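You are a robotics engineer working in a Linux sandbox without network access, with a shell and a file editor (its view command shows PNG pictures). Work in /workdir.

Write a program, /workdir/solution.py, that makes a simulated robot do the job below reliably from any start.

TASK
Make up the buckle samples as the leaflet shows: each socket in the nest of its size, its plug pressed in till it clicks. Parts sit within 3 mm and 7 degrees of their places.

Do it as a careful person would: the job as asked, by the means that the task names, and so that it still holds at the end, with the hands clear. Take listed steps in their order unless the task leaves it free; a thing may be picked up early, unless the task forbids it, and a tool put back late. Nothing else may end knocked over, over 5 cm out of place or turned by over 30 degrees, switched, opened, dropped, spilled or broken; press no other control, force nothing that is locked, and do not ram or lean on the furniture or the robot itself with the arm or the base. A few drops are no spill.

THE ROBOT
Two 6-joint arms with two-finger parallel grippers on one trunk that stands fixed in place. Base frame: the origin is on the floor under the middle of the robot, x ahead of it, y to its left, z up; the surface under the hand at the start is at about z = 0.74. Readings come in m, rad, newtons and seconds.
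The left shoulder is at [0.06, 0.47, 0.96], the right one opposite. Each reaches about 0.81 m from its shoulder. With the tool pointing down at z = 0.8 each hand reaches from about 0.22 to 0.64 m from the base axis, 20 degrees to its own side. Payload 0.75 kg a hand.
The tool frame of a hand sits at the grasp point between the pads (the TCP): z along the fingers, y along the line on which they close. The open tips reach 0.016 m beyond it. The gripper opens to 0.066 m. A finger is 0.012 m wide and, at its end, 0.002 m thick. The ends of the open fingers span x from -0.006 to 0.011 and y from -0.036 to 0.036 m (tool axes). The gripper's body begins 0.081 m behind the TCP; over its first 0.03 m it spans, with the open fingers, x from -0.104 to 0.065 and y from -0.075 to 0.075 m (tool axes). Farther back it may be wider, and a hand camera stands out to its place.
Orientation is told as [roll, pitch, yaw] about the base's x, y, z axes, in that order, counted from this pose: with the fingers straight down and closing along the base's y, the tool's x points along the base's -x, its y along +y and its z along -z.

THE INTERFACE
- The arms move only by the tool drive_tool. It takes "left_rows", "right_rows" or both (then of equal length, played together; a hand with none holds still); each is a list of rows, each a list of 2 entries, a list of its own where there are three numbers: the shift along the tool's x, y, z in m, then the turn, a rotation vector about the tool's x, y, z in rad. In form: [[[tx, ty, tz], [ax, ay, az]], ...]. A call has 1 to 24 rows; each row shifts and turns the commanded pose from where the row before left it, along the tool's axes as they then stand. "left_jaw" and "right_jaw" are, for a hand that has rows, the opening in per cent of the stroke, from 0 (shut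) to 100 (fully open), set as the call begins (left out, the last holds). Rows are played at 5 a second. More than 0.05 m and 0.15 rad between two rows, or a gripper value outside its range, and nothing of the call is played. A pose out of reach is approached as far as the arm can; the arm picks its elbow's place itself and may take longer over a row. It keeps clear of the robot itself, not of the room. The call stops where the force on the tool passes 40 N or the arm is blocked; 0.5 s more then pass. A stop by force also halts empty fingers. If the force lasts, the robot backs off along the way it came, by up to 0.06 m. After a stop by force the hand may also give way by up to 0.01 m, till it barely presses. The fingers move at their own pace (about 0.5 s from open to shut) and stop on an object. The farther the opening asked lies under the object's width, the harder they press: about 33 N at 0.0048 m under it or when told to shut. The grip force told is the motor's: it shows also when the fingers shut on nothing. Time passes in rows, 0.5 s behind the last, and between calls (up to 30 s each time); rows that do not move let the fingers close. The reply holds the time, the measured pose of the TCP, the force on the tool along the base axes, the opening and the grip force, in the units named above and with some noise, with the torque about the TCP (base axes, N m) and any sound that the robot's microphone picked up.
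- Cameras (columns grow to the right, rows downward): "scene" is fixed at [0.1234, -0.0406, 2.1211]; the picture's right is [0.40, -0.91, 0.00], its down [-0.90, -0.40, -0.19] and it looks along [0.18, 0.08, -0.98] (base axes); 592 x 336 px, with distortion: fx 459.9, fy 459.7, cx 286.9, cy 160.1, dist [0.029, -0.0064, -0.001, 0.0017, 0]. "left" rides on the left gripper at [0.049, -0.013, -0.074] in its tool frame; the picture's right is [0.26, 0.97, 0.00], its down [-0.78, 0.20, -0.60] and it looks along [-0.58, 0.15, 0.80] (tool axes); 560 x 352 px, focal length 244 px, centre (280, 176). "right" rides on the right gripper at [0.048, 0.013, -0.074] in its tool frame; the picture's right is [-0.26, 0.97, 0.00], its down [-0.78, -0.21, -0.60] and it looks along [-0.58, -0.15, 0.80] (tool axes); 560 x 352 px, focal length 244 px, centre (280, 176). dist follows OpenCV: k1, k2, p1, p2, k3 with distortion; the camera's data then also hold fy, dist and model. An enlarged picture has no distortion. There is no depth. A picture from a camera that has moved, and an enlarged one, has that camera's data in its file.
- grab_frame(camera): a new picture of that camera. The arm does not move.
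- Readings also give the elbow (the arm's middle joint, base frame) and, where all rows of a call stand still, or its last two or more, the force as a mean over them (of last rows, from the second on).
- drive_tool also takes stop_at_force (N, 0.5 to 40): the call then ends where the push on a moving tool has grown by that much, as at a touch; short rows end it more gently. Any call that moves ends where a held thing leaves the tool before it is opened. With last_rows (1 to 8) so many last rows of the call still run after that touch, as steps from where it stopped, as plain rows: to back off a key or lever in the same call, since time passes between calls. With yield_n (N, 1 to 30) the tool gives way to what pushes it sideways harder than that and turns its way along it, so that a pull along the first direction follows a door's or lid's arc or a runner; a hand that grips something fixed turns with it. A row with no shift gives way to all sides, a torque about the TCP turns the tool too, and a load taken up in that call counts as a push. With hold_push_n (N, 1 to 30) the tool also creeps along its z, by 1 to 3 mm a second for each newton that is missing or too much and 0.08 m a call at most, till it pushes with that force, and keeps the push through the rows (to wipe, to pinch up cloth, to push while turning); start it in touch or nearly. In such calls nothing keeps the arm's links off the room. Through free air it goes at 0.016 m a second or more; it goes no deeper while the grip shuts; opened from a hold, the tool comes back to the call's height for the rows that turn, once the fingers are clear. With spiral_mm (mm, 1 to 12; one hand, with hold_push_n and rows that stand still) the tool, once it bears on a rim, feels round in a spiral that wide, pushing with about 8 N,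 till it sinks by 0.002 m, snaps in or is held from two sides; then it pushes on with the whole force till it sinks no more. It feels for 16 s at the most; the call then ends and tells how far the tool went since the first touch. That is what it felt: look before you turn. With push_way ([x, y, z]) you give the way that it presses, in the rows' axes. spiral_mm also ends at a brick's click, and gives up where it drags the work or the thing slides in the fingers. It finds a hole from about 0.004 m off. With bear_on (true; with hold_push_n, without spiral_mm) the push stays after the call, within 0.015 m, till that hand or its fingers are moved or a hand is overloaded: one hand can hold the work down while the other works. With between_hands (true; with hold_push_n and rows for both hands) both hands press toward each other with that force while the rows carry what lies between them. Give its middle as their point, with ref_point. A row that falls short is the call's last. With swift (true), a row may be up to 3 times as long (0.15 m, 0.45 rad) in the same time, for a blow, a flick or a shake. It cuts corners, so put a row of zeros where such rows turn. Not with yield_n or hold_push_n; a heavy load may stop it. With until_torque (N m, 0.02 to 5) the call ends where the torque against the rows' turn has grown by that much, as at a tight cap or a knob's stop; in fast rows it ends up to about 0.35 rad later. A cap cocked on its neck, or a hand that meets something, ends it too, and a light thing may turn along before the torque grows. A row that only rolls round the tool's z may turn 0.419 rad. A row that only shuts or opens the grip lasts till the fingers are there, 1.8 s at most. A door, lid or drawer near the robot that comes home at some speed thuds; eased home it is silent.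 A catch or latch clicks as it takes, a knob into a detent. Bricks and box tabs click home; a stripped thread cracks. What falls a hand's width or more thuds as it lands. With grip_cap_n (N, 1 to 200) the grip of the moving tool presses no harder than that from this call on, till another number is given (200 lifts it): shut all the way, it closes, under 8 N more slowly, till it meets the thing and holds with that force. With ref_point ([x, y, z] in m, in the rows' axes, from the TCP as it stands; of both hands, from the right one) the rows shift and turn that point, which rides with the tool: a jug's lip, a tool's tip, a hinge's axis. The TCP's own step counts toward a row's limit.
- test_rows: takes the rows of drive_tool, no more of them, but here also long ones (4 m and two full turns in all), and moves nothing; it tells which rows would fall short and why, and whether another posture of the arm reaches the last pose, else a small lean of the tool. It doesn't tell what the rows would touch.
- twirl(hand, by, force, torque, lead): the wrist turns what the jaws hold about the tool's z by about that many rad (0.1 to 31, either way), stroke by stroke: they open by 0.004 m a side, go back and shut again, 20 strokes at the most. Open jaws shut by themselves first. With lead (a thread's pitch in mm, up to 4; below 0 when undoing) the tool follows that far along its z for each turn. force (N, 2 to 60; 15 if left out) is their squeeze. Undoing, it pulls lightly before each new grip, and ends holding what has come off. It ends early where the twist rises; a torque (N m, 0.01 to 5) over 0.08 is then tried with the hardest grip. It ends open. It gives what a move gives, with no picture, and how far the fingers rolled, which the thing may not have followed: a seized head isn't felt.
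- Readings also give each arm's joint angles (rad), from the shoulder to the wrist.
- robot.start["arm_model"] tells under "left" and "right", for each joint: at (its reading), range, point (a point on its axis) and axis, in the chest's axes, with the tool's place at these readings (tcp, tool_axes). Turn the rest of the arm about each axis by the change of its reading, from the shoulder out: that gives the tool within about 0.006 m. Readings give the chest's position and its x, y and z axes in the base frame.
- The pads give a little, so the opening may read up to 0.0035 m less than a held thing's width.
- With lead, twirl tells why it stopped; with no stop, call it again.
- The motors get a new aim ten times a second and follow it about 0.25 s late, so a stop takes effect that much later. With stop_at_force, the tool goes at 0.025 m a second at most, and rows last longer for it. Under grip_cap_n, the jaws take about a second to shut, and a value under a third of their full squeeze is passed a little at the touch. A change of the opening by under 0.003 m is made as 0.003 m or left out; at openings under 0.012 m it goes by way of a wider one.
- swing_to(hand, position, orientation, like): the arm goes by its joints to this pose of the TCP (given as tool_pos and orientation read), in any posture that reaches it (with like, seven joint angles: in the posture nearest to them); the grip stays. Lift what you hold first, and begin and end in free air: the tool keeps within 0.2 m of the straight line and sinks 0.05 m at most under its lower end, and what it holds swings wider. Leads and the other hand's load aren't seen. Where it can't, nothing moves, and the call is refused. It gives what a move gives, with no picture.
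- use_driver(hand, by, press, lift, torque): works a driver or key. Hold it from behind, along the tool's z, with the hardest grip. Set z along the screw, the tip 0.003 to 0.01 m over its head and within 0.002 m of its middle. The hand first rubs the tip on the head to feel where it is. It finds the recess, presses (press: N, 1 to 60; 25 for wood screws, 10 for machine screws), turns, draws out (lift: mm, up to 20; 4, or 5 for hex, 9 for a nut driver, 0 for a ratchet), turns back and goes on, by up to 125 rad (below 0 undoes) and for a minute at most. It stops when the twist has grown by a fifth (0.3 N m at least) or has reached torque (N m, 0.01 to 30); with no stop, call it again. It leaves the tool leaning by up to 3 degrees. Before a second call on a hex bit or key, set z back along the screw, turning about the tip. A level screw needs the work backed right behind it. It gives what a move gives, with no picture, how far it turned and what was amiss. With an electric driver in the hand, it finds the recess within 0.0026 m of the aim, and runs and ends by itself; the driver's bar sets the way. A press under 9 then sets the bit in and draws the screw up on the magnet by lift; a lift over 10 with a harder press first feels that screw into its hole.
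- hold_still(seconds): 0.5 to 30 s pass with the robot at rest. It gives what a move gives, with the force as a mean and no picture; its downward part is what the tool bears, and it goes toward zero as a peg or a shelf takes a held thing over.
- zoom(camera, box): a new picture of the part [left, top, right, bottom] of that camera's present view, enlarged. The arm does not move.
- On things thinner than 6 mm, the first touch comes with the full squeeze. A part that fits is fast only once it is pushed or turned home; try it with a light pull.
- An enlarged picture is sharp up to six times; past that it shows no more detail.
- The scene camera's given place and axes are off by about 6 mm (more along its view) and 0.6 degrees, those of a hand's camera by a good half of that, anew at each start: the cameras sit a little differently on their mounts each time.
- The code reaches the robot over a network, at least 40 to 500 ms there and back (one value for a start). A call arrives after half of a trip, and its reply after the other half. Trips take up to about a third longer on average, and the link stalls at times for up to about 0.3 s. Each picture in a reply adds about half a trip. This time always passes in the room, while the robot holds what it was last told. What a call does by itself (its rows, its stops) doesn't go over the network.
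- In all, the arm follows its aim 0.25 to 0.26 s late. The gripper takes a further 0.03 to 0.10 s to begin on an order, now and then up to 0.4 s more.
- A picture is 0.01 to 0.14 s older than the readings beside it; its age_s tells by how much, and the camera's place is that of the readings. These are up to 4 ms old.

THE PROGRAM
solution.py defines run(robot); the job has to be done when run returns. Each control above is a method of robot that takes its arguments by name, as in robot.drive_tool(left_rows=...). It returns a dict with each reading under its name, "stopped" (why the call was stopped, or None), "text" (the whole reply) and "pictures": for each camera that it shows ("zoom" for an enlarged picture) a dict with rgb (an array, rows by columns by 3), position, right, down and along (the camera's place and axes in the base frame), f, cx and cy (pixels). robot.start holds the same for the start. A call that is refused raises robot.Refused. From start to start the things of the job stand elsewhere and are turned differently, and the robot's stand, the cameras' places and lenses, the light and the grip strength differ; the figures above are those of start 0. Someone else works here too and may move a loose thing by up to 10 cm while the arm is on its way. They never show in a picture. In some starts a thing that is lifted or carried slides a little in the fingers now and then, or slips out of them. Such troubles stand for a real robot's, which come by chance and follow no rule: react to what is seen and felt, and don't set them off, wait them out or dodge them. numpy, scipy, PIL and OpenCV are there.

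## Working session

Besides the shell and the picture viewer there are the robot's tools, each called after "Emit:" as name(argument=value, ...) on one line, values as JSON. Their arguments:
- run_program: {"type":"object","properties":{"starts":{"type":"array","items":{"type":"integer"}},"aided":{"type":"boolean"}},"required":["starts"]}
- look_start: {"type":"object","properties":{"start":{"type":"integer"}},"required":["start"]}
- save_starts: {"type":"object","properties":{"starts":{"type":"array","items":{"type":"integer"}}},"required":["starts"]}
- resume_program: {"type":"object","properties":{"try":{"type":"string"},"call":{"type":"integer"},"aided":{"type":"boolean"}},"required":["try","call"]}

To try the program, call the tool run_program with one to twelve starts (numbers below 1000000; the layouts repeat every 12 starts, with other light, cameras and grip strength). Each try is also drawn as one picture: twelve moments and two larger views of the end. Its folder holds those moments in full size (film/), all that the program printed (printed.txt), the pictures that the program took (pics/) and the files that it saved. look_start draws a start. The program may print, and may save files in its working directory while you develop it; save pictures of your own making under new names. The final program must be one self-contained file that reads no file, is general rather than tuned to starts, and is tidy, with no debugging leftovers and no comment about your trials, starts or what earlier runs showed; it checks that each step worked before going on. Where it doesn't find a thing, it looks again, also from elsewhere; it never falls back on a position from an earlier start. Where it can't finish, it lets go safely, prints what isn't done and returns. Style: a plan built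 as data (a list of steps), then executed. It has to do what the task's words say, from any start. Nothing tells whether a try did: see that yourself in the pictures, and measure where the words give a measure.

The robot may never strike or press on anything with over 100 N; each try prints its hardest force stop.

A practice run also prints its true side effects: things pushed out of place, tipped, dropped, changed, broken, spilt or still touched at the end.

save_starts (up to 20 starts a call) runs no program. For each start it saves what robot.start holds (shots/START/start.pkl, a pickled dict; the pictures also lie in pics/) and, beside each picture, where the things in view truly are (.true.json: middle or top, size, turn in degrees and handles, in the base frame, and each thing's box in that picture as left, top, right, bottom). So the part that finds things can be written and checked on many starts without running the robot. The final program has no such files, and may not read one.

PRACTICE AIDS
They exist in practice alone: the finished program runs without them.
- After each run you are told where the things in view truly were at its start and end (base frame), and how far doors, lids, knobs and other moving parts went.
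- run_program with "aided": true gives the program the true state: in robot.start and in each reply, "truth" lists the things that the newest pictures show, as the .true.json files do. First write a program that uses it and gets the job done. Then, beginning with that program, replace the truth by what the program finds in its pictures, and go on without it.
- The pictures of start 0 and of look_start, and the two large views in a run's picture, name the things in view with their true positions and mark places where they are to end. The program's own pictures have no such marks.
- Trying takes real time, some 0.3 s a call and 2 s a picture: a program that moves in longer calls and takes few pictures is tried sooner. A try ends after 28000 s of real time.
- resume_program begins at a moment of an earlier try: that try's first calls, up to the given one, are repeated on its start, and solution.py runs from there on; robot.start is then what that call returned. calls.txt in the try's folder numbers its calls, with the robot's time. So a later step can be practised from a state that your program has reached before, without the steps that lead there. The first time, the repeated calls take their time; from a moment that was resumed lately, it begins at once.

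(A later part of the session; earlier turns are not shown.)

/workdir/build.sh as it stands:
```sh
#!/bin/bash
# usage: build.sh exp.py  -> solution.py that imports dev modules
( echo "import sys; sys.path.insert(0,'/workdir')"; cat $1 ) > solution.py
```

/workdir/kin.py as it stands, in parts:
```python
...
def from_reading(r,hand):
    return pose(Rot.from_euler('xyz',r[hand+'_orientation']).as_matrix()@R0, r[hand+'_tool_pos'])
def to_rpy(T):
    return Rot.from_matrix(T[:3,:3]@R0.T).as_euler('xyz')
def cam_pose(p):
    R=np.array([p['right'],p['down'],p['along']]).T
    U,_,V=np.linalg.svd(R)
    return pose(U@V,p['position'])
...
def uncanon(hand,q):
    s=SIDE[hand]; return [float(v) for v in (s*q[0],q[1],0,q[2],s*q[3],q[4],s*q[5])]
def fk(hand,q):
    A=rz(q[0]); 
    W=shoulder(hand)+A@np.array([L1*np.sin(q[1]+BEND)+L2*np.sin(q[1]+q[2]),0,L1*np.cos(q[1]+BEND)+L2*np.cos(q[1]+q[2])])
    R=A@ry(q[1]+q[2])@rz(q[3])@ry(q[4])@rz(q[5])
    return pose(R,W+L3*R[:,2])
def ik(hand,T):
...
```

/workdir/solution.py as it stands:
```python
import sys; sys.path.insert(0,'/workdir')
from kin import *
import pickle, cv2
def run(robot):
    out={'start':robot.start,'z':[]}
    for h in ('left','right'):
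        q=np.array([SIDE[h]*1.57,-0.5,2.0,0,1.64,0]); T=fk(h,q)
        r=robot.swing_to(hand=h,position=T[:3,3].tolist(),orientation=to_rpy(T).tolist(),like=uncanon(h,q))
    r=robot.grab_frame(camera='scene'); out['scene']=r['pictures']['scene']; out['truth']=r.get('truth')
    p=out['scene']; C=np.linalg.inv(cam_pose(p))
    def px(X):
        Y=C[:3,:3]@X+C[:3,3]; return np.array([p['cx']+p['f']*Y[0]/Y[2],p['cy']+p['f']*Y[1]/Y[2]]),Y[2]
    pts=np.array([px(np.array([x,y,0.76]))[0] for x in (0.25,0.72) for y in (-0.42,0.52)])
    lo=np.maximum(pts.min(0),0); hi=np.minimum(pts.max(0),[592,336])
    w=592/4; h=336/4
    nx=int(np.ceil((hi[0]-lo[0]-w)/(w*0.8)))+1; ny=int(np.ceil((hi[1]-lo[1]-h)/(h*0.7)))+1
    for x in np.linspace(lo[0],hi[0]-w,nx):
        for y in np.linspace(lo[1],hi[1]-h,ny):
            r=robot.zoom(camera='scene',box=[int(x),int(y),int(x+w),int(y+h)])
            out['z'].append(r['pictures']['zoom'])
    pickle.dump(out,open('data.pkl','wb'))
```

Emit:
run_program(starts=[0,1,2,3,4,5,6,7,8,9,10,11], aided=true)

```text
start 0: the program ran to its end; ended at 5 s after 15 calls; force stops 0; side effects: none; picture: runs/005_start0/film.png
truly, at the start (base frame, m): white buckle socket middle [0.469, 0.38, 0.76], turned -75.0 degrees; red buckle socket middle [0.351, -0.051, 0.761], turned 15.0 degrees; blue buckle socket middle [0.432, 0.101, 0.762], turned 35.0 degrees; green buckle socket middle [0.416, -0.035, 0.764], turned -74.0 degrees; black buckle socket middle [0.622, -0.068, 0.766], turned 150.0 degrees; white buckle plug middle [0.587, 0.053, 0.745], turned 9.0 degrees; red buckle plug middle [0.294, -0.113, 0.746], turned 38.0 degrees; blue buckle plug middle [0.498, -0.265, 0.778], turned -113.0 degrees; green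 buckle plug middle [0.366, -0.208, 0.777], turned -113.0 degrees; black buckle plug middle [0.454, -0.246, 0.774], turned -113.0 degrees; plug holder middle [0.41, -0.227, 0.758], turned -113.0 degrees; socket holder middle [0.551, 0.245, 0.748], turned -90.0 degrees
truly, at the end (base frame, m): white buckle socket middle [0.469, 0.38, 0.76], turned -75.0 degrees; red buckle socket middle [0.351, -0.051, 0.761], turned 15.0 degrees; blue buckle socket middle [0.432, 0.101, 0.762], turned 35.0 degrees; green buckle socket middle [0.416, -0.035, 0.764], turned -74.0 degrees; black buckle socket middle [0.622, -0.068, 0.766], turned 150.0 degrees; white buckle plug middle [0.587, 0.053, 0.745], turned 9.0 degrees; red buckle plug middle [0.294, -0.113, 0.746], turned 38.0 degrees; blue buckle plug middle [0.498, -0.265, 0.778], turned -113.0 degrees; green buckle plug middle [0.366, -0.208, 0.777], turned -113.0 degrees; black buckle plug middle [0.454, -0.246, 0.774], turned -113.0 degrees

start 1: the program ran to its end; ended at 6 s after 18 calls; force stops 0; side effects: none; picture: runs/005_start1/film.png
truly, at the start (base frame, m): white buckle socket middle [0.572, 0.309, 0.76], turned 37.0 degrees; red buckle socket middle [0.651, -0.044, 0.761], turned -126.0 degrees; blue buckle socket middle [0.417, 0.047, 0.762], turned 42.0 degrees; green buckle socket middle [0.371, 0.083, 0.764], turned -86.0 degrees; black buckle socket middle [0.632, 0.269, 0.766], turned 72.0 degrees; white buckle plug middle [0.396, -0.315, 0.745], turned 134.0 degrees; red buckle plug middle [0.477, -0.071, 0.746], turned -5.0 degrees; blue buckle plug middle [0.677, -0.281, 0.778], turned -86.0 degrees; green buckle plug middle [0.533, -0.29, 0.777], turned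 -86.0 degrees; black buckle plug middle [0.629, -0.284, 0.774], turned -86.0 degrees; socket holder middle [0.551, 0.195, 0.748], turned -90.0 degrees; plug holder middle [0.581, -0.287, 0.758], turned -86.0 degrees
truly, at the end (base frame, m): white buckle socket middle [0.572, 0.309, 0.76], turned 37.0 degrees; red buckle socket middle [0.651, -0.044, 0.761], turned -126.0 degrees; blue buckle socket middle [0.417, 0.047, 0.762], turned 42.0 degrees; green buckle socket middle [0.371, 0.083, 0.764], turned -86.0 degrees; black buckle socket middle [0.632, 0.269, 0.766], turned 72.0 degrees; white buckle plug middle [0.396, -0.315, 0.745], turned 134.0 degrees; red buckle plug middle [0.477, -0.071, 0.746], turned -5.0 degrees; blue buckle plug middle [0.677, -0.281, 0.778], turned -86.0 degrees; green buckle plug middle [0.533, -0.29, 0.777], turned -86.0 degrees; black buckle plug middle [0.629, -0.284, 0.774], turned -86.0 degrees

start 2: the program ran to its end; ended at 11 s after 21 calls; force stops 0; side effects: none; picture: runs/005_start2/film.png
truly, at the start (base frame, m): white buckle socket middle [0.607, 0.077, 0.76], turned -16.0 degrees; red buckle socket middle [0.388, 0.151, 0.761], turned -53.0 degrees; blue buckle socket middle [0.458, 0.097, 0.762], turned -90.0 degrees; green buckle socket middle [0.643, 0.026, 0.764], turned -9.0 degrees; black buckle socket middle [0.329, 0.273, 0.766], turned 25.0 degrees; white buckle plug middle [0.706, -0.212, 0.745], turned -85.0 degrees; red buckle plug middle [0.354, -0.006, 0.746], turned 29.0 degrees; blue buckle plug middle [0.561, -0.257, 0.778], turned -74.0 degrees; green buckle plug middle [0.422, -0.295, 0.777], turned -74.0 degrees; black buckle plug middle [0.514, -0.27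, 0.774], turned -74.0 degrees; plug holder middle [0.468, -0.282, 0.758], turned -74.0 degrees; socket holder middle [0.551, 0.245, 0.748], turned -90.0 degrees
truly, at the end (base frame, m): white buckle socket middle [0.607, 0.077, 0.76], turned -16.0 degrees; red buckle socket middle [0.388, 0.151, 0.761], turned -53.0 degrees; blue buckle socket middle [0.458, 0.097, 0.762], turned -90.0 degrees; green buckle socket middle [0.643, 0.026, 0.764], turned -9.0 degrees; black buckle socket middle [0.329, 0.273, 0.766], turned 25.0 degrees; white buckle plug middle [0.706, -0.212, 0.745], turned -85.0 degrees; red buckle plug middle [0.354, -0.006, 0.746], turned 29.0 degrees; blue buckle plug middle [0.561, -0.257, 0.778], turned -74.0 degrees; green buckle plug middle [0.422, -0.295, 0.777], turned -74.0 degrees; black buckle plug middle [0.514, -0.27, 0.774], turned -74.0 degrees

start 3: the program ran to its end; ended at 5 s after 15 calls; force stops 0; side effects: none; picture: runs/005_start3/film.png
truly, at the start (base frame, m): white buckle socket middle [0.43, -0.019, 0.76], turned 54.0 degrees; red buckle socket middle [0.438, 0.129, 0.761], turned 158.0 degrees; blue buckle socket middle [0.506, 0.359, 0.762], turned 36.0 degrees; green buckle socket middle [0.29, 0.099, 0.764], turned 148.0 degrees; black buckle socket middle [0.63, 0.146, 0.766], turned -64.0 degrees; white buckle plug middle [0.621, -0.03, 0.745], turned -165.0 degrees; red buckle plug middle [0.41, -0.256, 0.746], turned 179.0 degrees; blue buckle plug middle [0.661, -0.274, 0.778], turned -102.0 degrees; green buckle plug middle [0.52, -0.243, 0.777], turned -102.0 degrees; black buckle plug middle [0.614, -0.264, 0.774], turned -102.0 degrees; plug holder middle [0.567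, -0.253, 0.758], turned -102.0 degrees
truly, at the end (base frame, m): white buckle socket middle [0.43, -0.019, 0.76], turned 54.0 degrees; red buckle socket middle [0.438, 0.129, 0.761], turned 158.0 degrees; blue buckle socket middle [0.506, 0.359, 0.762], turned 36.0 degrees; green buckle socket middle [0.29, 0.099, 0.764], turned 148.0 degrees; black buckle socket middle [0.63, 0.146, 0.766], turned -64.0 degrees; white buckle plug middle [0.621, -0.03, 0.745], turned -165.0 degrees; red buckle plug middle [0.41, -0.256, 0.746], turned 179.0 degrees; blue buckle plug middle [0.661, -0.274, 0.778], turned -102.0 degrees; green buckle plug middle [0.52, -0.243, 0.777], turned -102.0 degrees; black buckle plug middle [0.614, -0.264, 0.774], turned -102.0 degrees

start 4: the program ran to its end; ended at 8 s after 18 calls; force stops 0; side effects: none; picture: runs/005_start4/film.png
truly, at the start (base frame, m): white buckle socket middle [0.609, 0.066, 0.76], turned -110.0 degrees; red buckle socket middle [0.377, 0.191, 0.761], turned -99.0 degrees; blue buckle socket middle [0.51, 0.368, 0.762], turned -158.0 degrees; green buckle socket middle [0.617, -0.029, 0.764], turned -41.0 degrees; black buckle socket middle [0.472, -0.004, 0.766], turned 112.0 degrees; white buckle plug middle [0.483, -0.101, 0.745], turned 175.0 degrees; red buckle plug middle [0.463, -0.361, 0.746], turned -88.0 degrees; blue buckle plug middle [0.589, -0.244, 0.778], turned -77.0 degrees; green buckle plug middle [0.449, -0.277, 0.777], turned -77.0 degrees; black buckle plug middle [0.542, -0.255, 0.774], turned -77.0 degrees; socket holder middle [0.551, 0.245, 0.748], turned -90.0 degrees; plug holder middle [0.495, -0.266, 0.758], turned -77.0 degrees
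truly, at the end (base frame, m): white buckle socket middle [0.609, 0.066, 0.76], turned -110.0 degrees; red buckle socket middle [0.377, 0.191, 0.761], turned -99.0 degrees; blue buckle socket middle [0.51, 0.368, 0.762], turned -158.0 degrees; green buckle socket middle [0.617, -0.029, 0.764], turned -41.0 degrees; black buckle socket middle [0.472, -0.004, 0.766], turned 112.0 degrees; white buckle plug middle [0.483, -0.101, 0.745], turned 175.0 degrees; red buckle plug middle [0.463, -0.361, 0.746], turned -88.0 degrees; blue buckle plug middle [0.589, -0.244, 0.778], turned -77.0 degrees; green buckle plug middle [0.449, -0.277, 0.777], turned -77.0 degrees; black buckle plug middle [0.542, -0.255, 0.774], turned -77.0 degrees

start 5: the program ran to its end; ended at 6 s after 27 calls; force stops 0; side effects: none; picture: runs/005_start5/film.png
truly, at the start (base frame, m): white buckle socket middle [0.445, -0.025, 0.76], turned 40.0 degrees; red buckle socket middle [0.638, 0.006, 0.761], turned -44.0 degrees; blue buckle socket middle [0.344, 0.075, 0.762], turned 176.0 degrees; green buckle socket middle [0.613, 0.089, 0.764], turned 107.0 degrees; black buckle socket middle [0.287, 0.212, 0.766], turned -26.0 degrees; white buckle plug middle [0.49, -0.271, 0.745], turned 85.0 degrees; red buckle plug middle [0.422, 0.106, 0.746], turned 121.0 degrees; blue buckle plug middle [0.66, -0.174, 0.778], turned -90.0 degrees; green buckle plug middle [0.516, -0.174, 0.777], turned -90.0 degrees; black buckle plug middle [0.612, -0.174, 0.774], turned -90.0 degrees; plug holder middle [0.564, -0.174, 0.758], turned -90.0 degrees; socket holder middle [0.551, 0.295, 0.748], turned -90.0 degrees
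truly, at the end (base frame, m): white buckle socket middle [0.445, -0.025, 0.76], turned 40.0 degrees; red buckle socket middle [0.638, 0.006, 0.761], turned -44.0 degrees; blue buckle socket middle [0.344, 0.075, 0.762], turned 176.0 degrees; green buckle socket middle [0.613, 0.089, 0.764], turned 107.0 degrees; black buckle socket middle [0.287, 0.212, 0.766], turned -26.0 degrees; white buckle plug middle [0.49, -0.271, 0.745], turned 85.0 degrees; red buckle plug middle [0.422, 0.106, 0.746], turned 121.0 degrees; blue buckle plug middle [0.66, -0.174, 0.778], turned -90.0 degrees; green buckle plug middle [0.516, -0.174, 0.777], turned -90.0 degrees; black buckle plug middle [0.612, -0.174, 0.774], turned -90.0 degrees

start 6: the program ran to its end; ended at 5 s after 15 calls; force stops 0; side effects: none; picture: runs/005_start6/film.png
truly, at the start (base frame, m): white buckle socket middle [0.61, 0.13, 0.76], turned 150.0 degrees; red buckle socket middle [0.67, 0.151, 0.761], turned 143.0 degrees; blue buckle socket middle [0.463, 0.028, 0.762], turned -54.0 degrees; green buckle socket middle [0.37, 0.274, 0.764], turned 132.0 degrees; black buckle socket middle [0.352, 0.129, 0.766], turned 31.0 degrees; white buckle plug middle [0.383, -0.27, 0.745], turned 10.0 degrees; red buckle plug middle [0.431, -0.096, 0.746], turned -7.0 degrees; blue buckle plug middle [0.646, -0.193, 0.778], turned -65.0 degrees; green buckle plug middle [0.515, -0.254, 0.777], turned -65.0 degrees; black buckle plug middle [0.602, -0.213, 0.774], turned -65.0 degrees; socket holder middle [0.551, 0.245, 0.748], turned -90.0 degrees; plug holder middle [0.559, -0.234, 0.758], turned -65.0 degrees
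truly, at the end (base frame, m): white buckle socket middle [0.61, 0.13, 0.76], turned 150.0 degrees; red buckle socket middle [0.67, 0.151, 0.761], turned 143.0 degrees; blue buckle socket middle [0.463, 0.028, 0.762], turned -54.0 degrees; green buckle socket middle [0.37, 0.274, 0.764], turned 132.0 degrees; black buckle socket middle [0.352, 0.129, 0.766], turned 31.0 degrees; white buckle plug middle [0.383, -0.27, 0.745], turned 10.0 degrees; red buckle plug middle [0.431, -0.096, 0.746], turned -7.0 degrees; blue buckle plug middle [0.646, -0.193, 0.778], turned -65.0 degrees; green buckle plug middle [0.515, -0.254, 0.777], turned -65.0 degrees; black buckle plug middle [0.602, -0.213, 0.774], turned -65.0 degrees

start 7: the program ran to its end; ended at 11 s after 23 calls; force stops 0; side effects: none; picture: runs/005_start7/film.png
truly, at the start (base frame, m): white buckle socket middle [0.374, 0.113, 0.76], turned 83.0 degrees; red buckle socket middle [0.663, 0.412, 0.761], turned -76.0 degrees; blue buckle socket middle [0.452, 0.398, 0.762], turned -11.0 degrees; green buckle socket middle [0.455, 0.205, 0.764], turned 30.0 degrees; black buckle socket middle [0.404, 0.055, 0.766], turned -151.0 degrees; white buckle plug middle [0.636, -0.057, 0.745], turned 74.0 degrees; red buckle plug middle [0.425, -0.102, 0.746], turned -31.0 degrees; blue buckle plug middle [0.633, -0.223, 0.778], turned -88.0 degrees; green buckle plug middle [0.489, -0.227, 0.777], turned -88.0 degrees; black buckle plug middle [0.585, -0.224, 0.774], turned -88.0 degrees; plug holder middle [0.537, -0.226, 0.758], turned -88.0 degrees; socket holder middle [0.551, 0.295, 0.748], turned -90.0 degrees
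truly, at the end (base frame, m): white buckle socket middle [0.374, 0.113, 0.76], turned 83.0 degrees; red buckle socket middle [0.663, 0.412, 0.761], turned -76.0 degrees; blue buckle socket middle [0.452, 0.398, 0.762], turned -11.0 degrees; green buckle socket middle [0.455, 0.205, 0.764], turned 30.0 degrees; black buckle socket middle [0.404, 0.055, 0.766], turned -151.0 degrees; white buckle plug middle [0.636, -0.057, 0.745], turned 74.0 degrees; red buckle plug middle [0.425, -0.102, 0.746], turned -31.0 degrees; blue buckle plug middle [0.633, -0.223, 0.778], turned -88.0 degrees; green buckle plug middle [0.489, -0.227, 0.777], turned -88.0 degrees; black buckle plug middle [0.585, -0.224, 0.774], turned -88.0 degrees

start 8: the program ran to its end; ended at 9 s after 15 calls; force stops 0; side effects: none; picture: runs/005_start8/film.png
truly, at the start (base frame, m): white buckle socket middle [0.442, 0.211, 0.76], turned -57.0 degrees; red buckle socket middle [0.317, 0.389, 0.761], turned -161.0 degrees; blue buckle socket middle [0.656, 0.212, 0.762], turned -163.0 degrees; green buckle socket middle [0.649, 0.491, 0.764], turned -88.0 degrees; black buckle socket middle [0.316, 0.16, 0.766], turned -41.0 degrees; white buckle plug middle [0.476, 0.282, 0.745], turned 141.0 degrees; red buckle plug middle [0.363, 0.045, 0.746], turned 124.0 degrees; blue buckle plug middle [0.648, -0.018, 0.778], turned -67.0 degrees; green buckle plug middle [0.515, -0.074, 0.777], turned -67.0 degrees; black buckle plug middle [0.604, -0.037, 0.774], turned -67.0 degrees; socket holder middle [0.529, 0.429, 0.748], turned -71.0 degrees
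truly, at the end (base frame, m): white buckle socket middle [0.442, 0.211, 0.76], turned -57.0 degrees; red buckle socket middle [0.317, 0.389, 0.761], turned -161.0 degrees; blue buckle socket middle [0.656, 0.212, 0.762], turned -163.0 degrees; green buckle socket middle [0.649, 0.491, 0.764], turned -88.0 degrees; black buckle socket middle [0.316, 0.16, 0.766], turned -41.0 degrees; white buckle plug middle [0.476, 0.282, 0.745], turned 141.0 degrees; red buckle plug middle [0.363, 0.045, 0.746], turned 124.0 degrees; blue buckle plug middle [0.648, -0.018, 0.778], turned -67.0 degrees; green buckle plug middle [0.515, -0.074, 0.777], turned -67.0 degrees; black buckle plug middle [0.604, -0.037, 0.774], turned -67.0 degrees

start 9: the program ran to its end; ended at 13 s after 21 calls; force stops 0; side effects: none; picture: runs/005_start9/film.png
truly, at the start (base frame, m): white buckle socket middle [0.476, 0.266, 0.76], turned 179.0 degrees; red buckle socket middle [0.597, 0.3, 0.761], turned 127.0 degrees; blue buckle socket middle [0.358, 0.261, 0.762], turned 176.0 degrees; green buckle socket middle [0.408, 0.143, 0.764], turned -155.0 degrees; black buckle socket middle [0.593, 0.098, 0.766], turned -87.0 degrees; white buckle plug middle [0.45, -0.174, 0.745], turned -60.0 degrees; red buckle plug middle [0.432, -0.094, 0.746], turned -103.0 degrees; blue buckle plug middle [0.641, -0.369, 0.778], turned -119.0 degrees; green buckle plug middle [0.515, -0.3, 0.777], turned -119.0 degrees; black buckle plug middle [0.599, -0.346, 0.774], turned -119.0 degrees; socket holder middle [0.551, 0.195, 0.748], turned -90.0 degrees; plug holder middle [0.557, -0.323, 0.758], turned -119.0 degrees
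truly, at the end (base frame, m): white buckle socket middle [0.476, 0.266, 0.76], turned 179.0 degrees; red buckle socket middle [0.597, 0.3, 0.761], turned 127.0 degrees; blue buckle socket middle [0.358, 0.261, 0.762], turned 176.0 degrees; green buckle socket middle [0.408, 0.143, 0.764], turned -155.0 degrees; black buckle socket middle [0.593, 0.098, 0.766], turned -87.0 degrees; white buckle plug middle [0.45, -0.174, 0.745], turned -60.0 degrees; red buckle plug middle [0.432, -0.094, 0.746], turned -103.0 degrees; blue buckle plug middle [0.641, -0.369, 0.778], turned -119.0 degrees; green buckle plug middle [0.515, -0.3, 0.777], turned -119.0 degrees; black buckle plug middle [0.599, -0.346, 0.774], turned -119.0 degrees

start 10: the program ran to its end; ended at 9 s after 23 calls; force stops 0; side effects: none; picture: runs/005_start10/film.png
truly, at the start (base frame, m): white buckle socket middle [0.427, -0.109, 0.76], turned 36.0 degrees; red buckle socket middle [0.348, 0.151, 0.761], turned -126.0 degrees; blue buckle socket middle [0.454, 0.091, 0.762], turned -60.0 degrees; green buckle socket middle [0.29, 0.151, 0.764], turned -110.0 degrees; black buckle socket middle [0.628, -0.13, 0.766], turned 4.0 degrees; white buckle plug middle [0.498, -0.231, 0.745], turned -91.0 degrees; red buckle plug middle [0.387, -0.218, 0.746], turned 34.0 degrees; blue buckle plug middle [0.61, -0.351, 0.778], turned -101.0 degrees; green buckle plug middle [0.468, -0.323, 0.777], turned -101.0 degrees; black buckle plug middle [0.563, -0.342, 0.774], turned -101.0 degrees; plug holder middle [0.515, -0.332, 0.758], turned -101.0 degrees; socket holder middle [0.551, 0.195, 0.748], turned -90.0 degrees
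truly, at the end (base frame, m): white buckle socket middle [0.427, -0.109, 0.76], turned 36.0 degrees; red buckle socket middle [0.348, 0.151, 0.761], turned -126.0 degrees; blue buckle socket middle [0.454, 0.091, 0.762], turned -60.0 degrees; green buckle socket middle [0.29, 0.151, 0.764], turned -110.0 degrees; black buckle socket middle [0.628, -0.13, 0.766], turned 4.0 degrees; white buckle plug middle [0.498, -0.231, 0.745], turned -91.0 degrees; red buckle plug middle [0.387, -0.218, 0.746], turned 34.0 degrees; blue buckle plug middle [0.61, -0.351, 0.778], turned -101.0 degrees; green buckle plug middle [0.468, -0.323, 0.777], turned -101.0 degrees; black buckle plug middle [0.563, -0.342, 0.774], turned -101.0 degrees

start 11: the program ran to its end; ended at 6 s after 21 calls; force stops 0; side effects: none; picture: runs/005_start11/film.png
truly, at the start (base frame, m): white buckle socket middle [0.309, 0.193, 0.76], turned 27.0 degrees; red buckle socket middle [0.401, 0.06, 0.761], turned -25.0 degrees; blue buckle socket middle [0.447, -0.023, 0.762], turned 112.0 degrees; green buckle socket middle [0.657, 0.1, 0.764], turned 96.0 degrees; black buckle socket middle [0.447, 0.156, 0.766], turned -166.0 degrees; white buckle plug middle [0.389, -0.117, 0.745], turned -157.0 degrees; red buckle plug middle [0.515, -0.275, 0.746], turned -84.0 degrees; blue buckle plug middle [0.683, -0.159, 0.778], turned -82.0 degrees; green buckle plug middle [0.54, -0.18, 0.777], turned -82.0 degrees; black buckle plug middle [0.635, -0.166, 0.774], turned -82.0 degrees; plug holder middle [0.588, -0.173, 0.758], turned -82.0 degrees; socket holder middle [0.551, 0.295, 0.748], turned -90.0 degrees
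truly, at the end (base frame, m): white buckle socket middle [0.309, 0.193, 0.76], turned 27.0 degrees; red buckle socket middle [0.401, 0.06, 0.761], turned -25.0 degrees; blue buckle socket middle [0.447, -0.023, 0.762], turned 112.0 degrees; green buckle socket middle [0.657, 0.1, 0.764], turned 96.0 degrees; black buckle socket middle [0.447, 0.156, 0.766], turned -166.0 degrees; white buckle plug middle [0.389, -0.117, 0.745], turned -157.0 degrees; red buckle plug middle [0.515, -0.275, 0.746], turned -84.0 degrees; blue buckle plug middle [0.683, -0.159, 0.778], turned -82.0 degrees; green buckle plug middle [0.54, -0.18, 0.777], turned -82.0 degrees; black buckle plug middle [0.635, -0.166, 0.774], turned -82.0 degrees
```

```bash
cd /workdir; cat > ortho.py <<'EOF'
from kin import *
import pickle,cv2
def ortho(pics,z,x0,x1,y0,y1,res):
    # image: rows = -x, cols = -y
    xs=np.arange(x1,x0,-res); ys=np.arange(y1,y0,-res)
    X,Y=np.meshgrid(xs,ys,indexing='ij'); P=np.stack([X,Y,np.full_like(X,z)],-1)
    out=np.zeros(X.shape+(3,),np.uint8); best=np.zeros(X.shape)
    for p in pics:
        C=np.linalg.inv(cam_pose(p)); Q=P@C[:3,:3].T+C[:3,3]
        u=p['cx']+p['f']*Q[...,0]/Q[...,2]; v=p['cy']+p.get('fy',p['f'])*Q[...,1]/Q[...,2]
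        h,w=p['rgb'].shape[:2]
        m=np.minimum(np.minimum(u,w-1-u),np.minimum(v,h-1-v))
        im=cv2.remap(p['rgb'],u.astype('f4'),v.astype('f4'),cv2.INTER_LINEAR)
        k=m>best; out[k]=im[k]; best[k]=m[k]
    return out
if __name__=='__main__':
    ims=[]
    for s in range(12):
        d=pickle.load(open(f'runs/005_start{s}/data.pkl','rb'))
        im=ortho(d['z'],0.76,0.22,0.76,-0.45,0.55,0.00125)[:,:,::-1].copy()
        for h in (0.47,-0.47):
            for r in (0.6,0.7,0.745): cv2.circle(im,(int((0.55-h)/0.00125),int((0.76-0.06)/0.00125)),int(r/0.00125),(0,255,255),1)
        cv2.putText(im,str(s),(5,20),0,0.7,(0,255,255),2)
        ims.append(im)
    cv2.imwrite('my/a.png',np.vstack([np.hstack(ims[i:i+2]) for i in (0,2,4)]))
    cv2.imwrite('my/b.png',np.vstack([np.hstack(ims[i:i+2]) for i in (6,8,10)]))
EOF
python3 ortho.py
```

```text
(no output)
```

View /workdir/my/a.png

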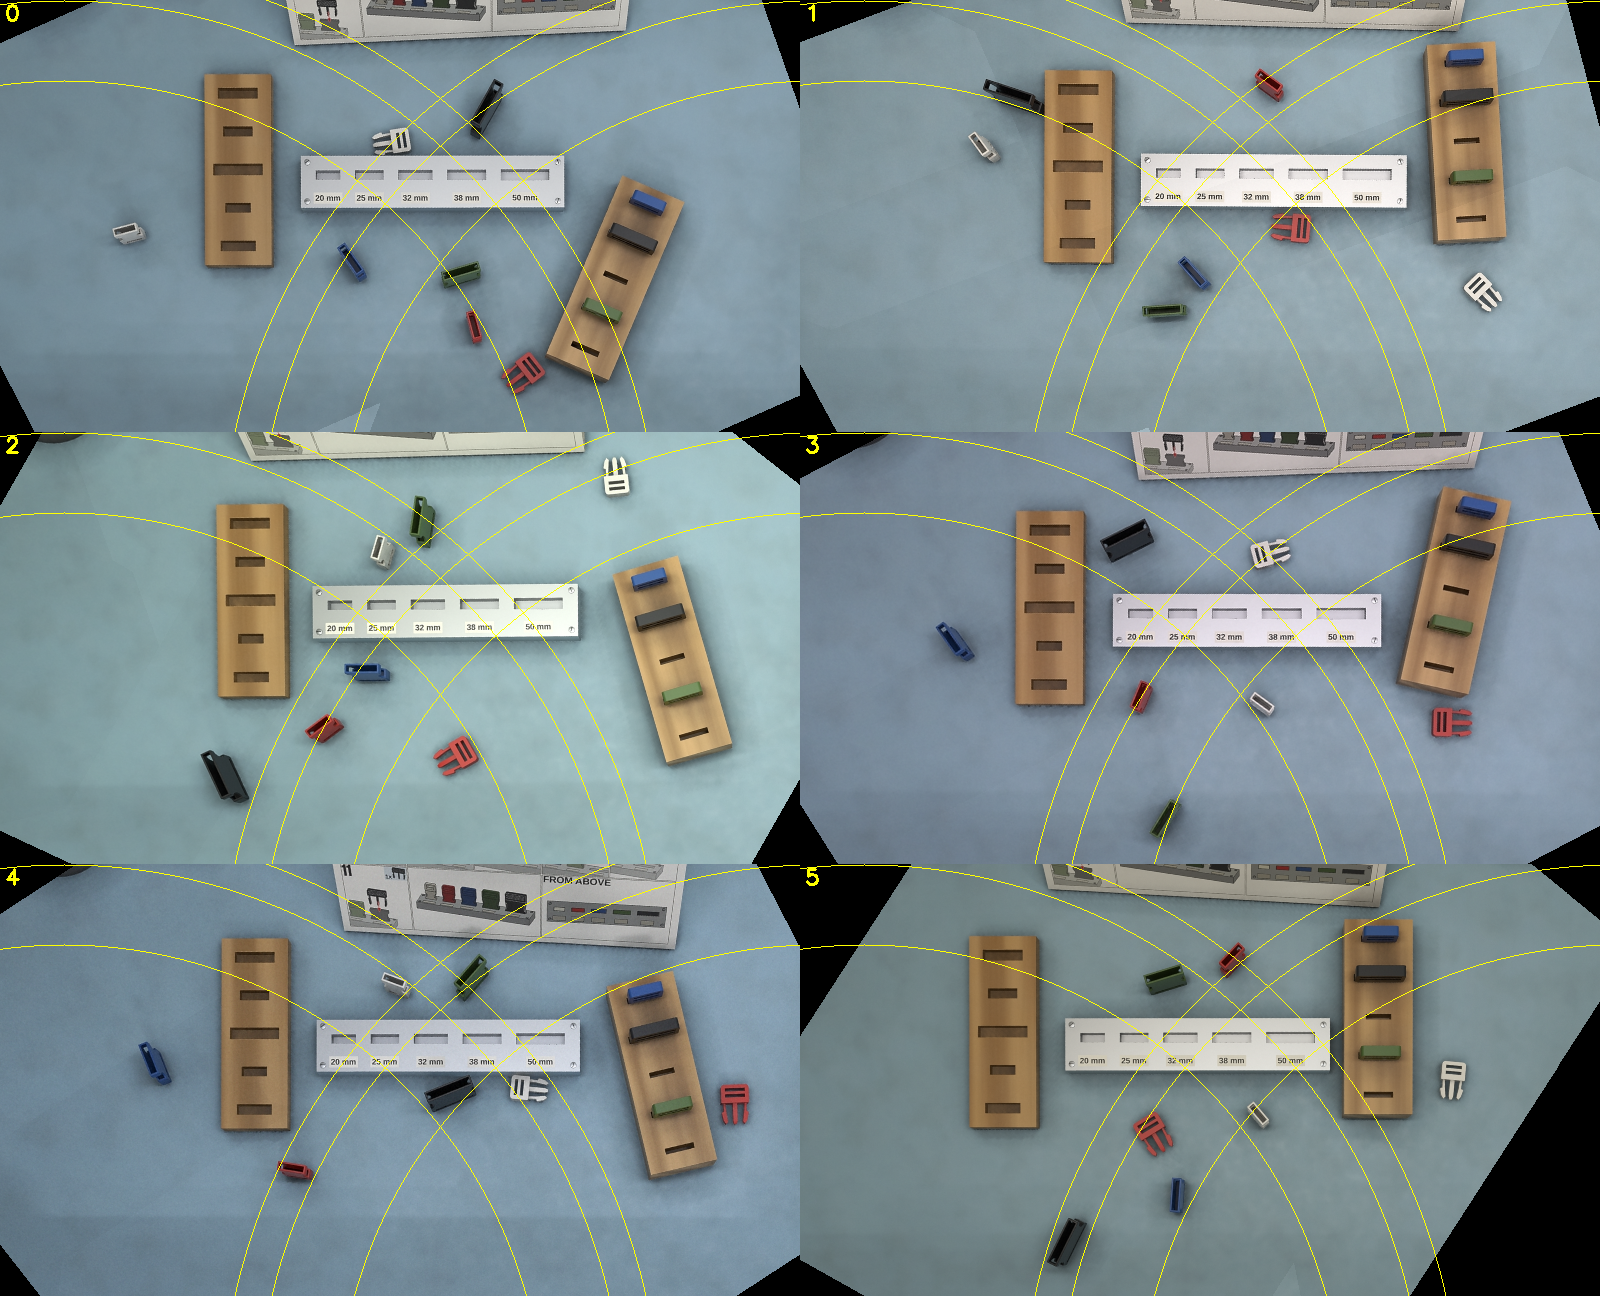

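View /workdir/my/b.png

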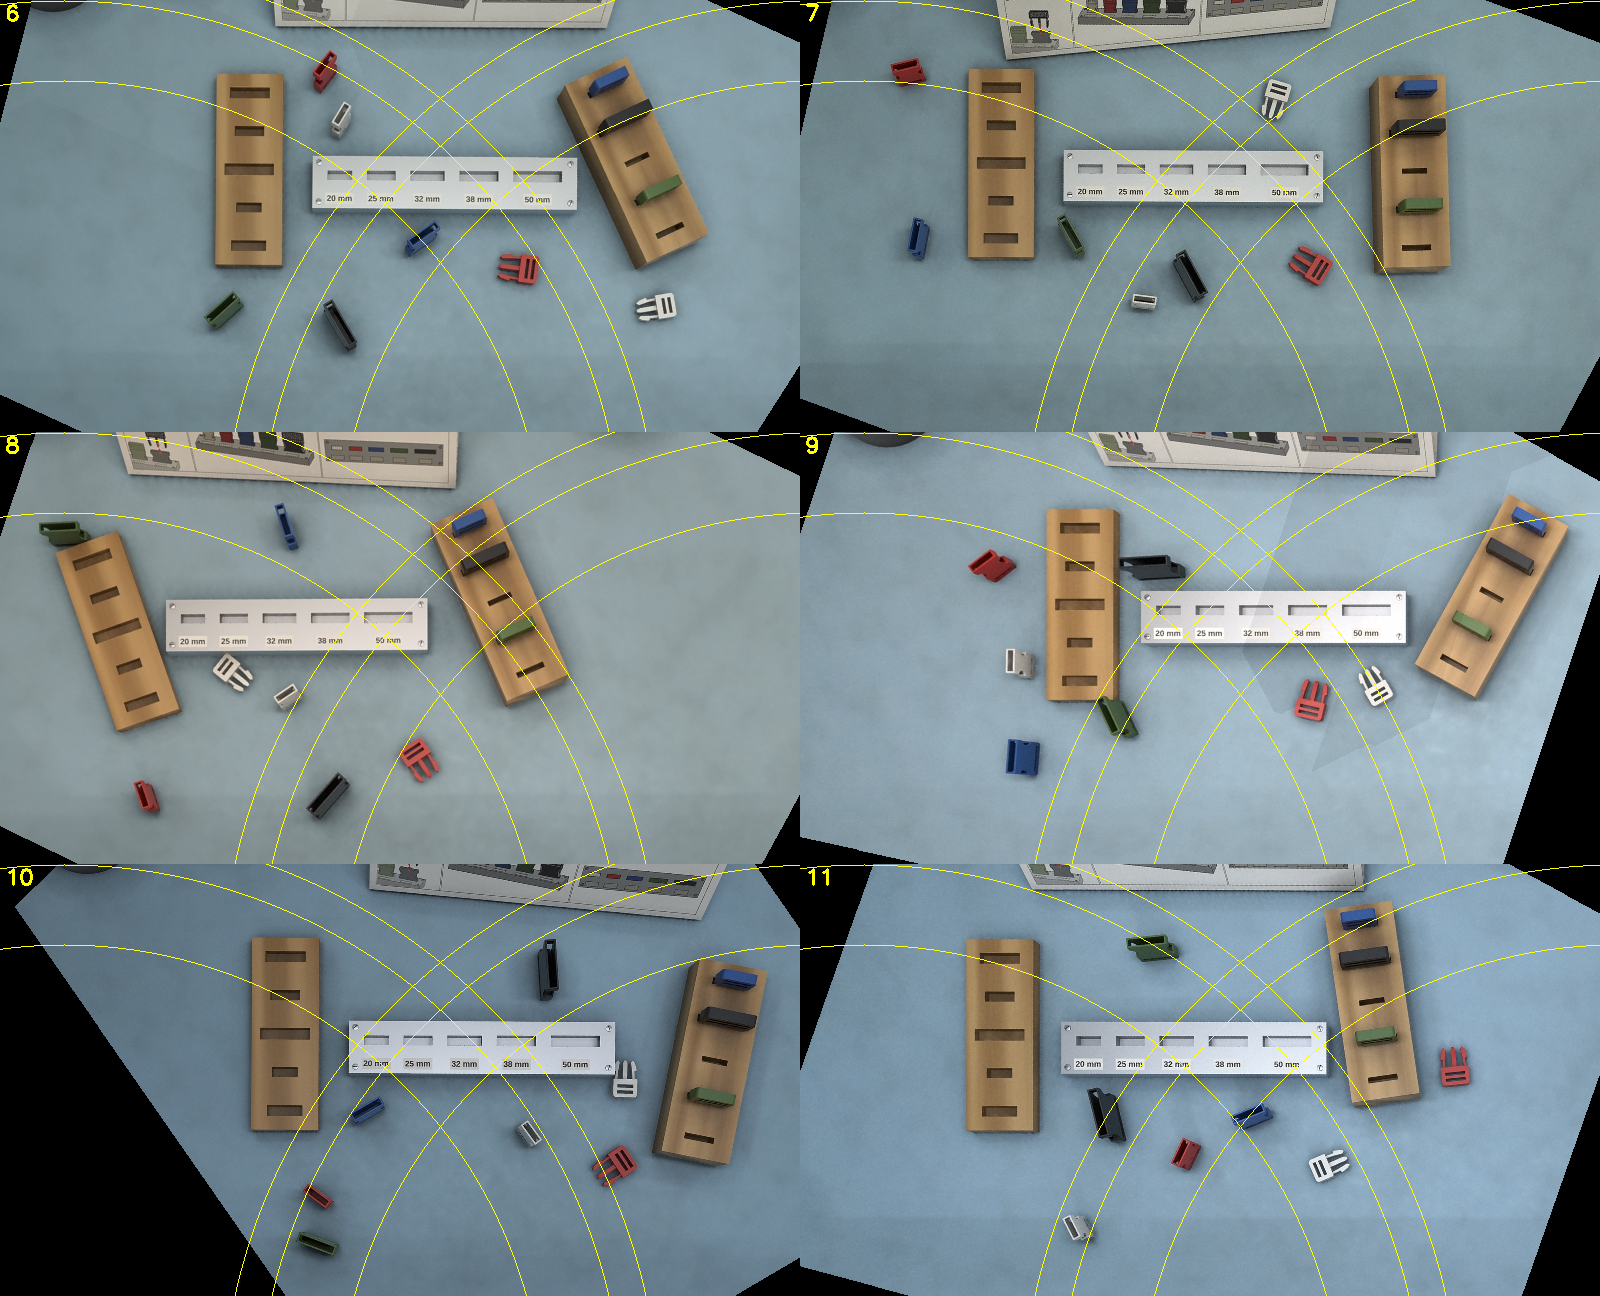

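```bash
cd /workdir; cat > e2.py <<'EOF'
from kin import *
import pickle, cv2
def run(robot):
    out=[]
    def go(h,T,q=None):
        q=ik(h,T) if q is None else q
        print(q)
        return robot.swing_to(hand=h,position=T[:3,3].tolist(),orientation=to_rpy(T).tolist(),like=uncanon(h,q))
    q=np.array([1.57,-0.5,2.0,0,1.64,0]); go('right',fk('right',q),q)
    p=robot.start['pictures']['scene']; C=np.linalg.inv(cam_pose(p))
    def px(X):
        Y=C[:3,:3]@X+C[:3,3]; return np.array([p['cx']+p['f']*Y[0]/Y[2],p['cy']+p['f']*Y[1]/Y[2]]),Y[2]
    def shot(r,tag,back=0.09,w=0.15):
        T=from_reading(r,'left'); c,d=px(T[:3,3]-back*T[:3,2]); s=p['f']*w/d
        z=robot.zoom(camera='scene',box=[int(c[0]-s),int(c[1]-s),int(c[0]+s),int(c[1]+s)])['pictures']['zoom']
        out.append((tag,T,z,r['left_grip_width']))
    for jaw in (100,18):
      for roll in (0,1.571,-1.571,3.0):
        q=np.array([-1.05,0.15,1.2,0,0.22,roll]); T=fk('left',q); print(T[:3,3])
        go('left',T,q); r=robot.drive_tool(left_rows=[[[0,0,0],[0,0,0]]]*2,left_jaw=jaw)
        shot(r,f'{jaw} {roll}'); shot(r,f'{jaw} {roll} tip',0.035,0.06)
      out.append(('own',T,robot.grab_frame(camera='left')['pictures']['left'],r['left_grip_width']))
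    q=np.array([-1.05,0.75,0.8,0,-1.55,0]); T=fk('left',q); print(T[:3,3])
    go('left',T,q); r=robot.drive_tool(left_rows=[[[0,0,0],[0,0,0]]]*2,left_jaw=100); shot(r,'up',0.08,0.13)
    pickle.dump(out,open('data.pkl','wb'))
EOF
./build.sh e2.py
```

```text
(no output)
```

Emit:
run_program(starts=[1], aided=true)

```text
start 1: the program crashed; ended at 5 s after 4 calls; force stops 0; side effects: none; picture: runs/006_start1/film.png
truly, at the start (base frame, m): white buckle socket middle [0.572, 0.309, 0.76], turned 37.0 degrees; red buckle socket middle [0.651, -0.044, 0.761], turned -126.0 degrees; blue buckle socket middle [0.417, 0.047, 0.762], turned 42.0 degrees; green buckle socket middle [0.371, 0.083, 0.764], turned -86.0 degrees; black buckle socket middle [0.632, 0.269, 0.766], turned 72.0 degrees; white buckle plug middle [0.396, -0.315, 0.745], turned 134.0 degrees; red buckle plug middle [0.477, -0.071, 0.746], turned -5.0 degrees; blue buckle plug middle [0.677, -0.281, 0.778], turned -86.0 degrees; green buckle plug middle [0.533, -0.29, 0.777], turned -86.0 degrees; black buckle plug middle [0.629, -0.284, 0.774], turned -86.0 degrees; socket holder middle [0.551, 0.195, 0.748], turned -90.0 degrees; plug holder middle [0.581, -0.287, 0.758], turned -86.0 degrees
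truly, at the end (base frame, m): white buckle socket middle [0.572, 0.309, 0.76], turned 37.0 degrees; red buckle socket middle [0.651, -0.044, 0.761], turned -126.0 degrees; blue buckle socket middle [0.417, 0.047, 0.762], turned 42.0 degrees; green buckle socket middle [0.371, 0.083, 0.764], turned -86.0 degrees; black buckle socket middle [0.632, 0.269, 0.766], turned 72.0 degrees; white buckle plug middle [0.396, -0.315, 0.745], turned 134.0 degrees; red buckle plug middle [0.477, -0.071, 0.746], turned -5.0 degrees; blue buckle plug middle [0.677, -0.281, 0.778], turned -86.0 degrees; green buckle plug middle [0.533, -0.29, 0.777], turned -86.0 degrees; black buckle plug middle [0.629, -0.284, 0.774], turned -86.0 degrees
[ 1.57 -0.5   2.    0.    1.64  0.  ]
[ 0.35663862 -0.04713465  1.3135958 ]
[-1.05  0.15  1.2   0.    0.22  0.  ]
Traceback (most recent call last):
  File "solution.py", line 22, in run
    shot(r,f'{jaw} {roll}'); shot(r,f'{jaw} {roll} tip',0.035,0.06)
    ~~~~^^^^^^^^^^^^^^^^^^^
  File "solution.py", line 16, in shot
    z=robot.zoom(camera='scene',box=[int(c[0]-s),int(c[1]-s),int(c[0]+s),int(c[1]+s)])['pictures']['zoom']
      ~~~~~~~~~~^^^^^^^^^^^^^^^^^^^^^^^^^^^^^^^^^^^^^^^^^^^^^^^^^^^^^^^^^^^^^^^^^^^^^^
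Refused: 337 is not a number from 0 to 336
```

```bash
cd /workdir; cat > g.py <<'EOF'
from kin import *
import pickle,cv2,glob
d=pickle.load(open(sorted(glob.glob('runs/006*'))[-1]+'/data.pkl','rb'))
def plane(p,T,ax_u,ax_v,ur,vr,res,off=0):
    us=np.arange(*ur,res); vs=np.arange(*vr,res); U,V=np.meshgrid(us,vs)
    P=np.zeros(U.shape+(3,)); P[...,ax_u]=U; P[...,ax_v]=V; P[...,3-ax_u-ax_v]=off
    C=np.linalg.inv(cam_pose(p))@T; Q=P@C[:3,:3].T+C[:3,3]
    im=cv2.remap(p['rgb'],(p['cx']+p['f']*Q[...,0]/Q[...,2]).astype('f4'),(p['cy']+p['f']*Q[...,1]/Q[...,2]).astype('f4'),cv2.INTER_CUBIC)[:,:,::-1]
    im=(255*(im/255.)**0.6).astype('u1')
    st=0.02
    for a in np.arange(np.ceil(ur[0]/st)*st,ur[1],st):
        x=int((a-ur[0])/res); cv2.line(im,(x,0),(x,8),(0,255,255),1); cv2.putText(im,'%d'%round(a*1000),(x-10,20),0,0.35,(0,0,255))
        for b in np.arange(np.ceil(vr[0]/st)*st,vr[1],st):
            cv2.circle(im,(x,int((b-vr[0])/res)),1,(0,255,255),-1)
    for b in np.arange(np.ceil(vr[0]/st)*st,vr[1],st):
        cv2.putText(im,'%d'%round(b*1000),(0,int((b-vr[0])/res)+4),0,0.35,(0,0,255))
    print(np.linalg.inv(C)[:3,3])
    return im
D={t:(T,p,w) for t,T,p,w in d}
ims=[]
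for t,a in (('100 0',1),('100 1.571',0),('100 3.0',1),('18 -1.571',0)):
    T,p,w=D[t]; ims.append(plane(p,T,2,a,(-0.24,0.04),(-0.13,0.11),0.0004))
cv2.imwrite('my/a.png',np.vstack([np.hstack(ims[:2]),np.hstack(ims[2:])]))
EOF
python3 g.py
```

```text
Traceback (most recent call last):
  File "/workdir/g.py", line 3, in <module>
    d=pickle.load(open(sorted(glob.glob('runs/006*'))[-1]+'/data.pkl','rb'))
                  ~~~~^^^^^^^^^^^^^^^^^^^^^^^^^^^^^^^^^^^^^^^^^^^^^^^^^^^^^
FileNotFoundError: [Errno 2] No such file or directory: 'runs/006_start1/data.pkl'
```

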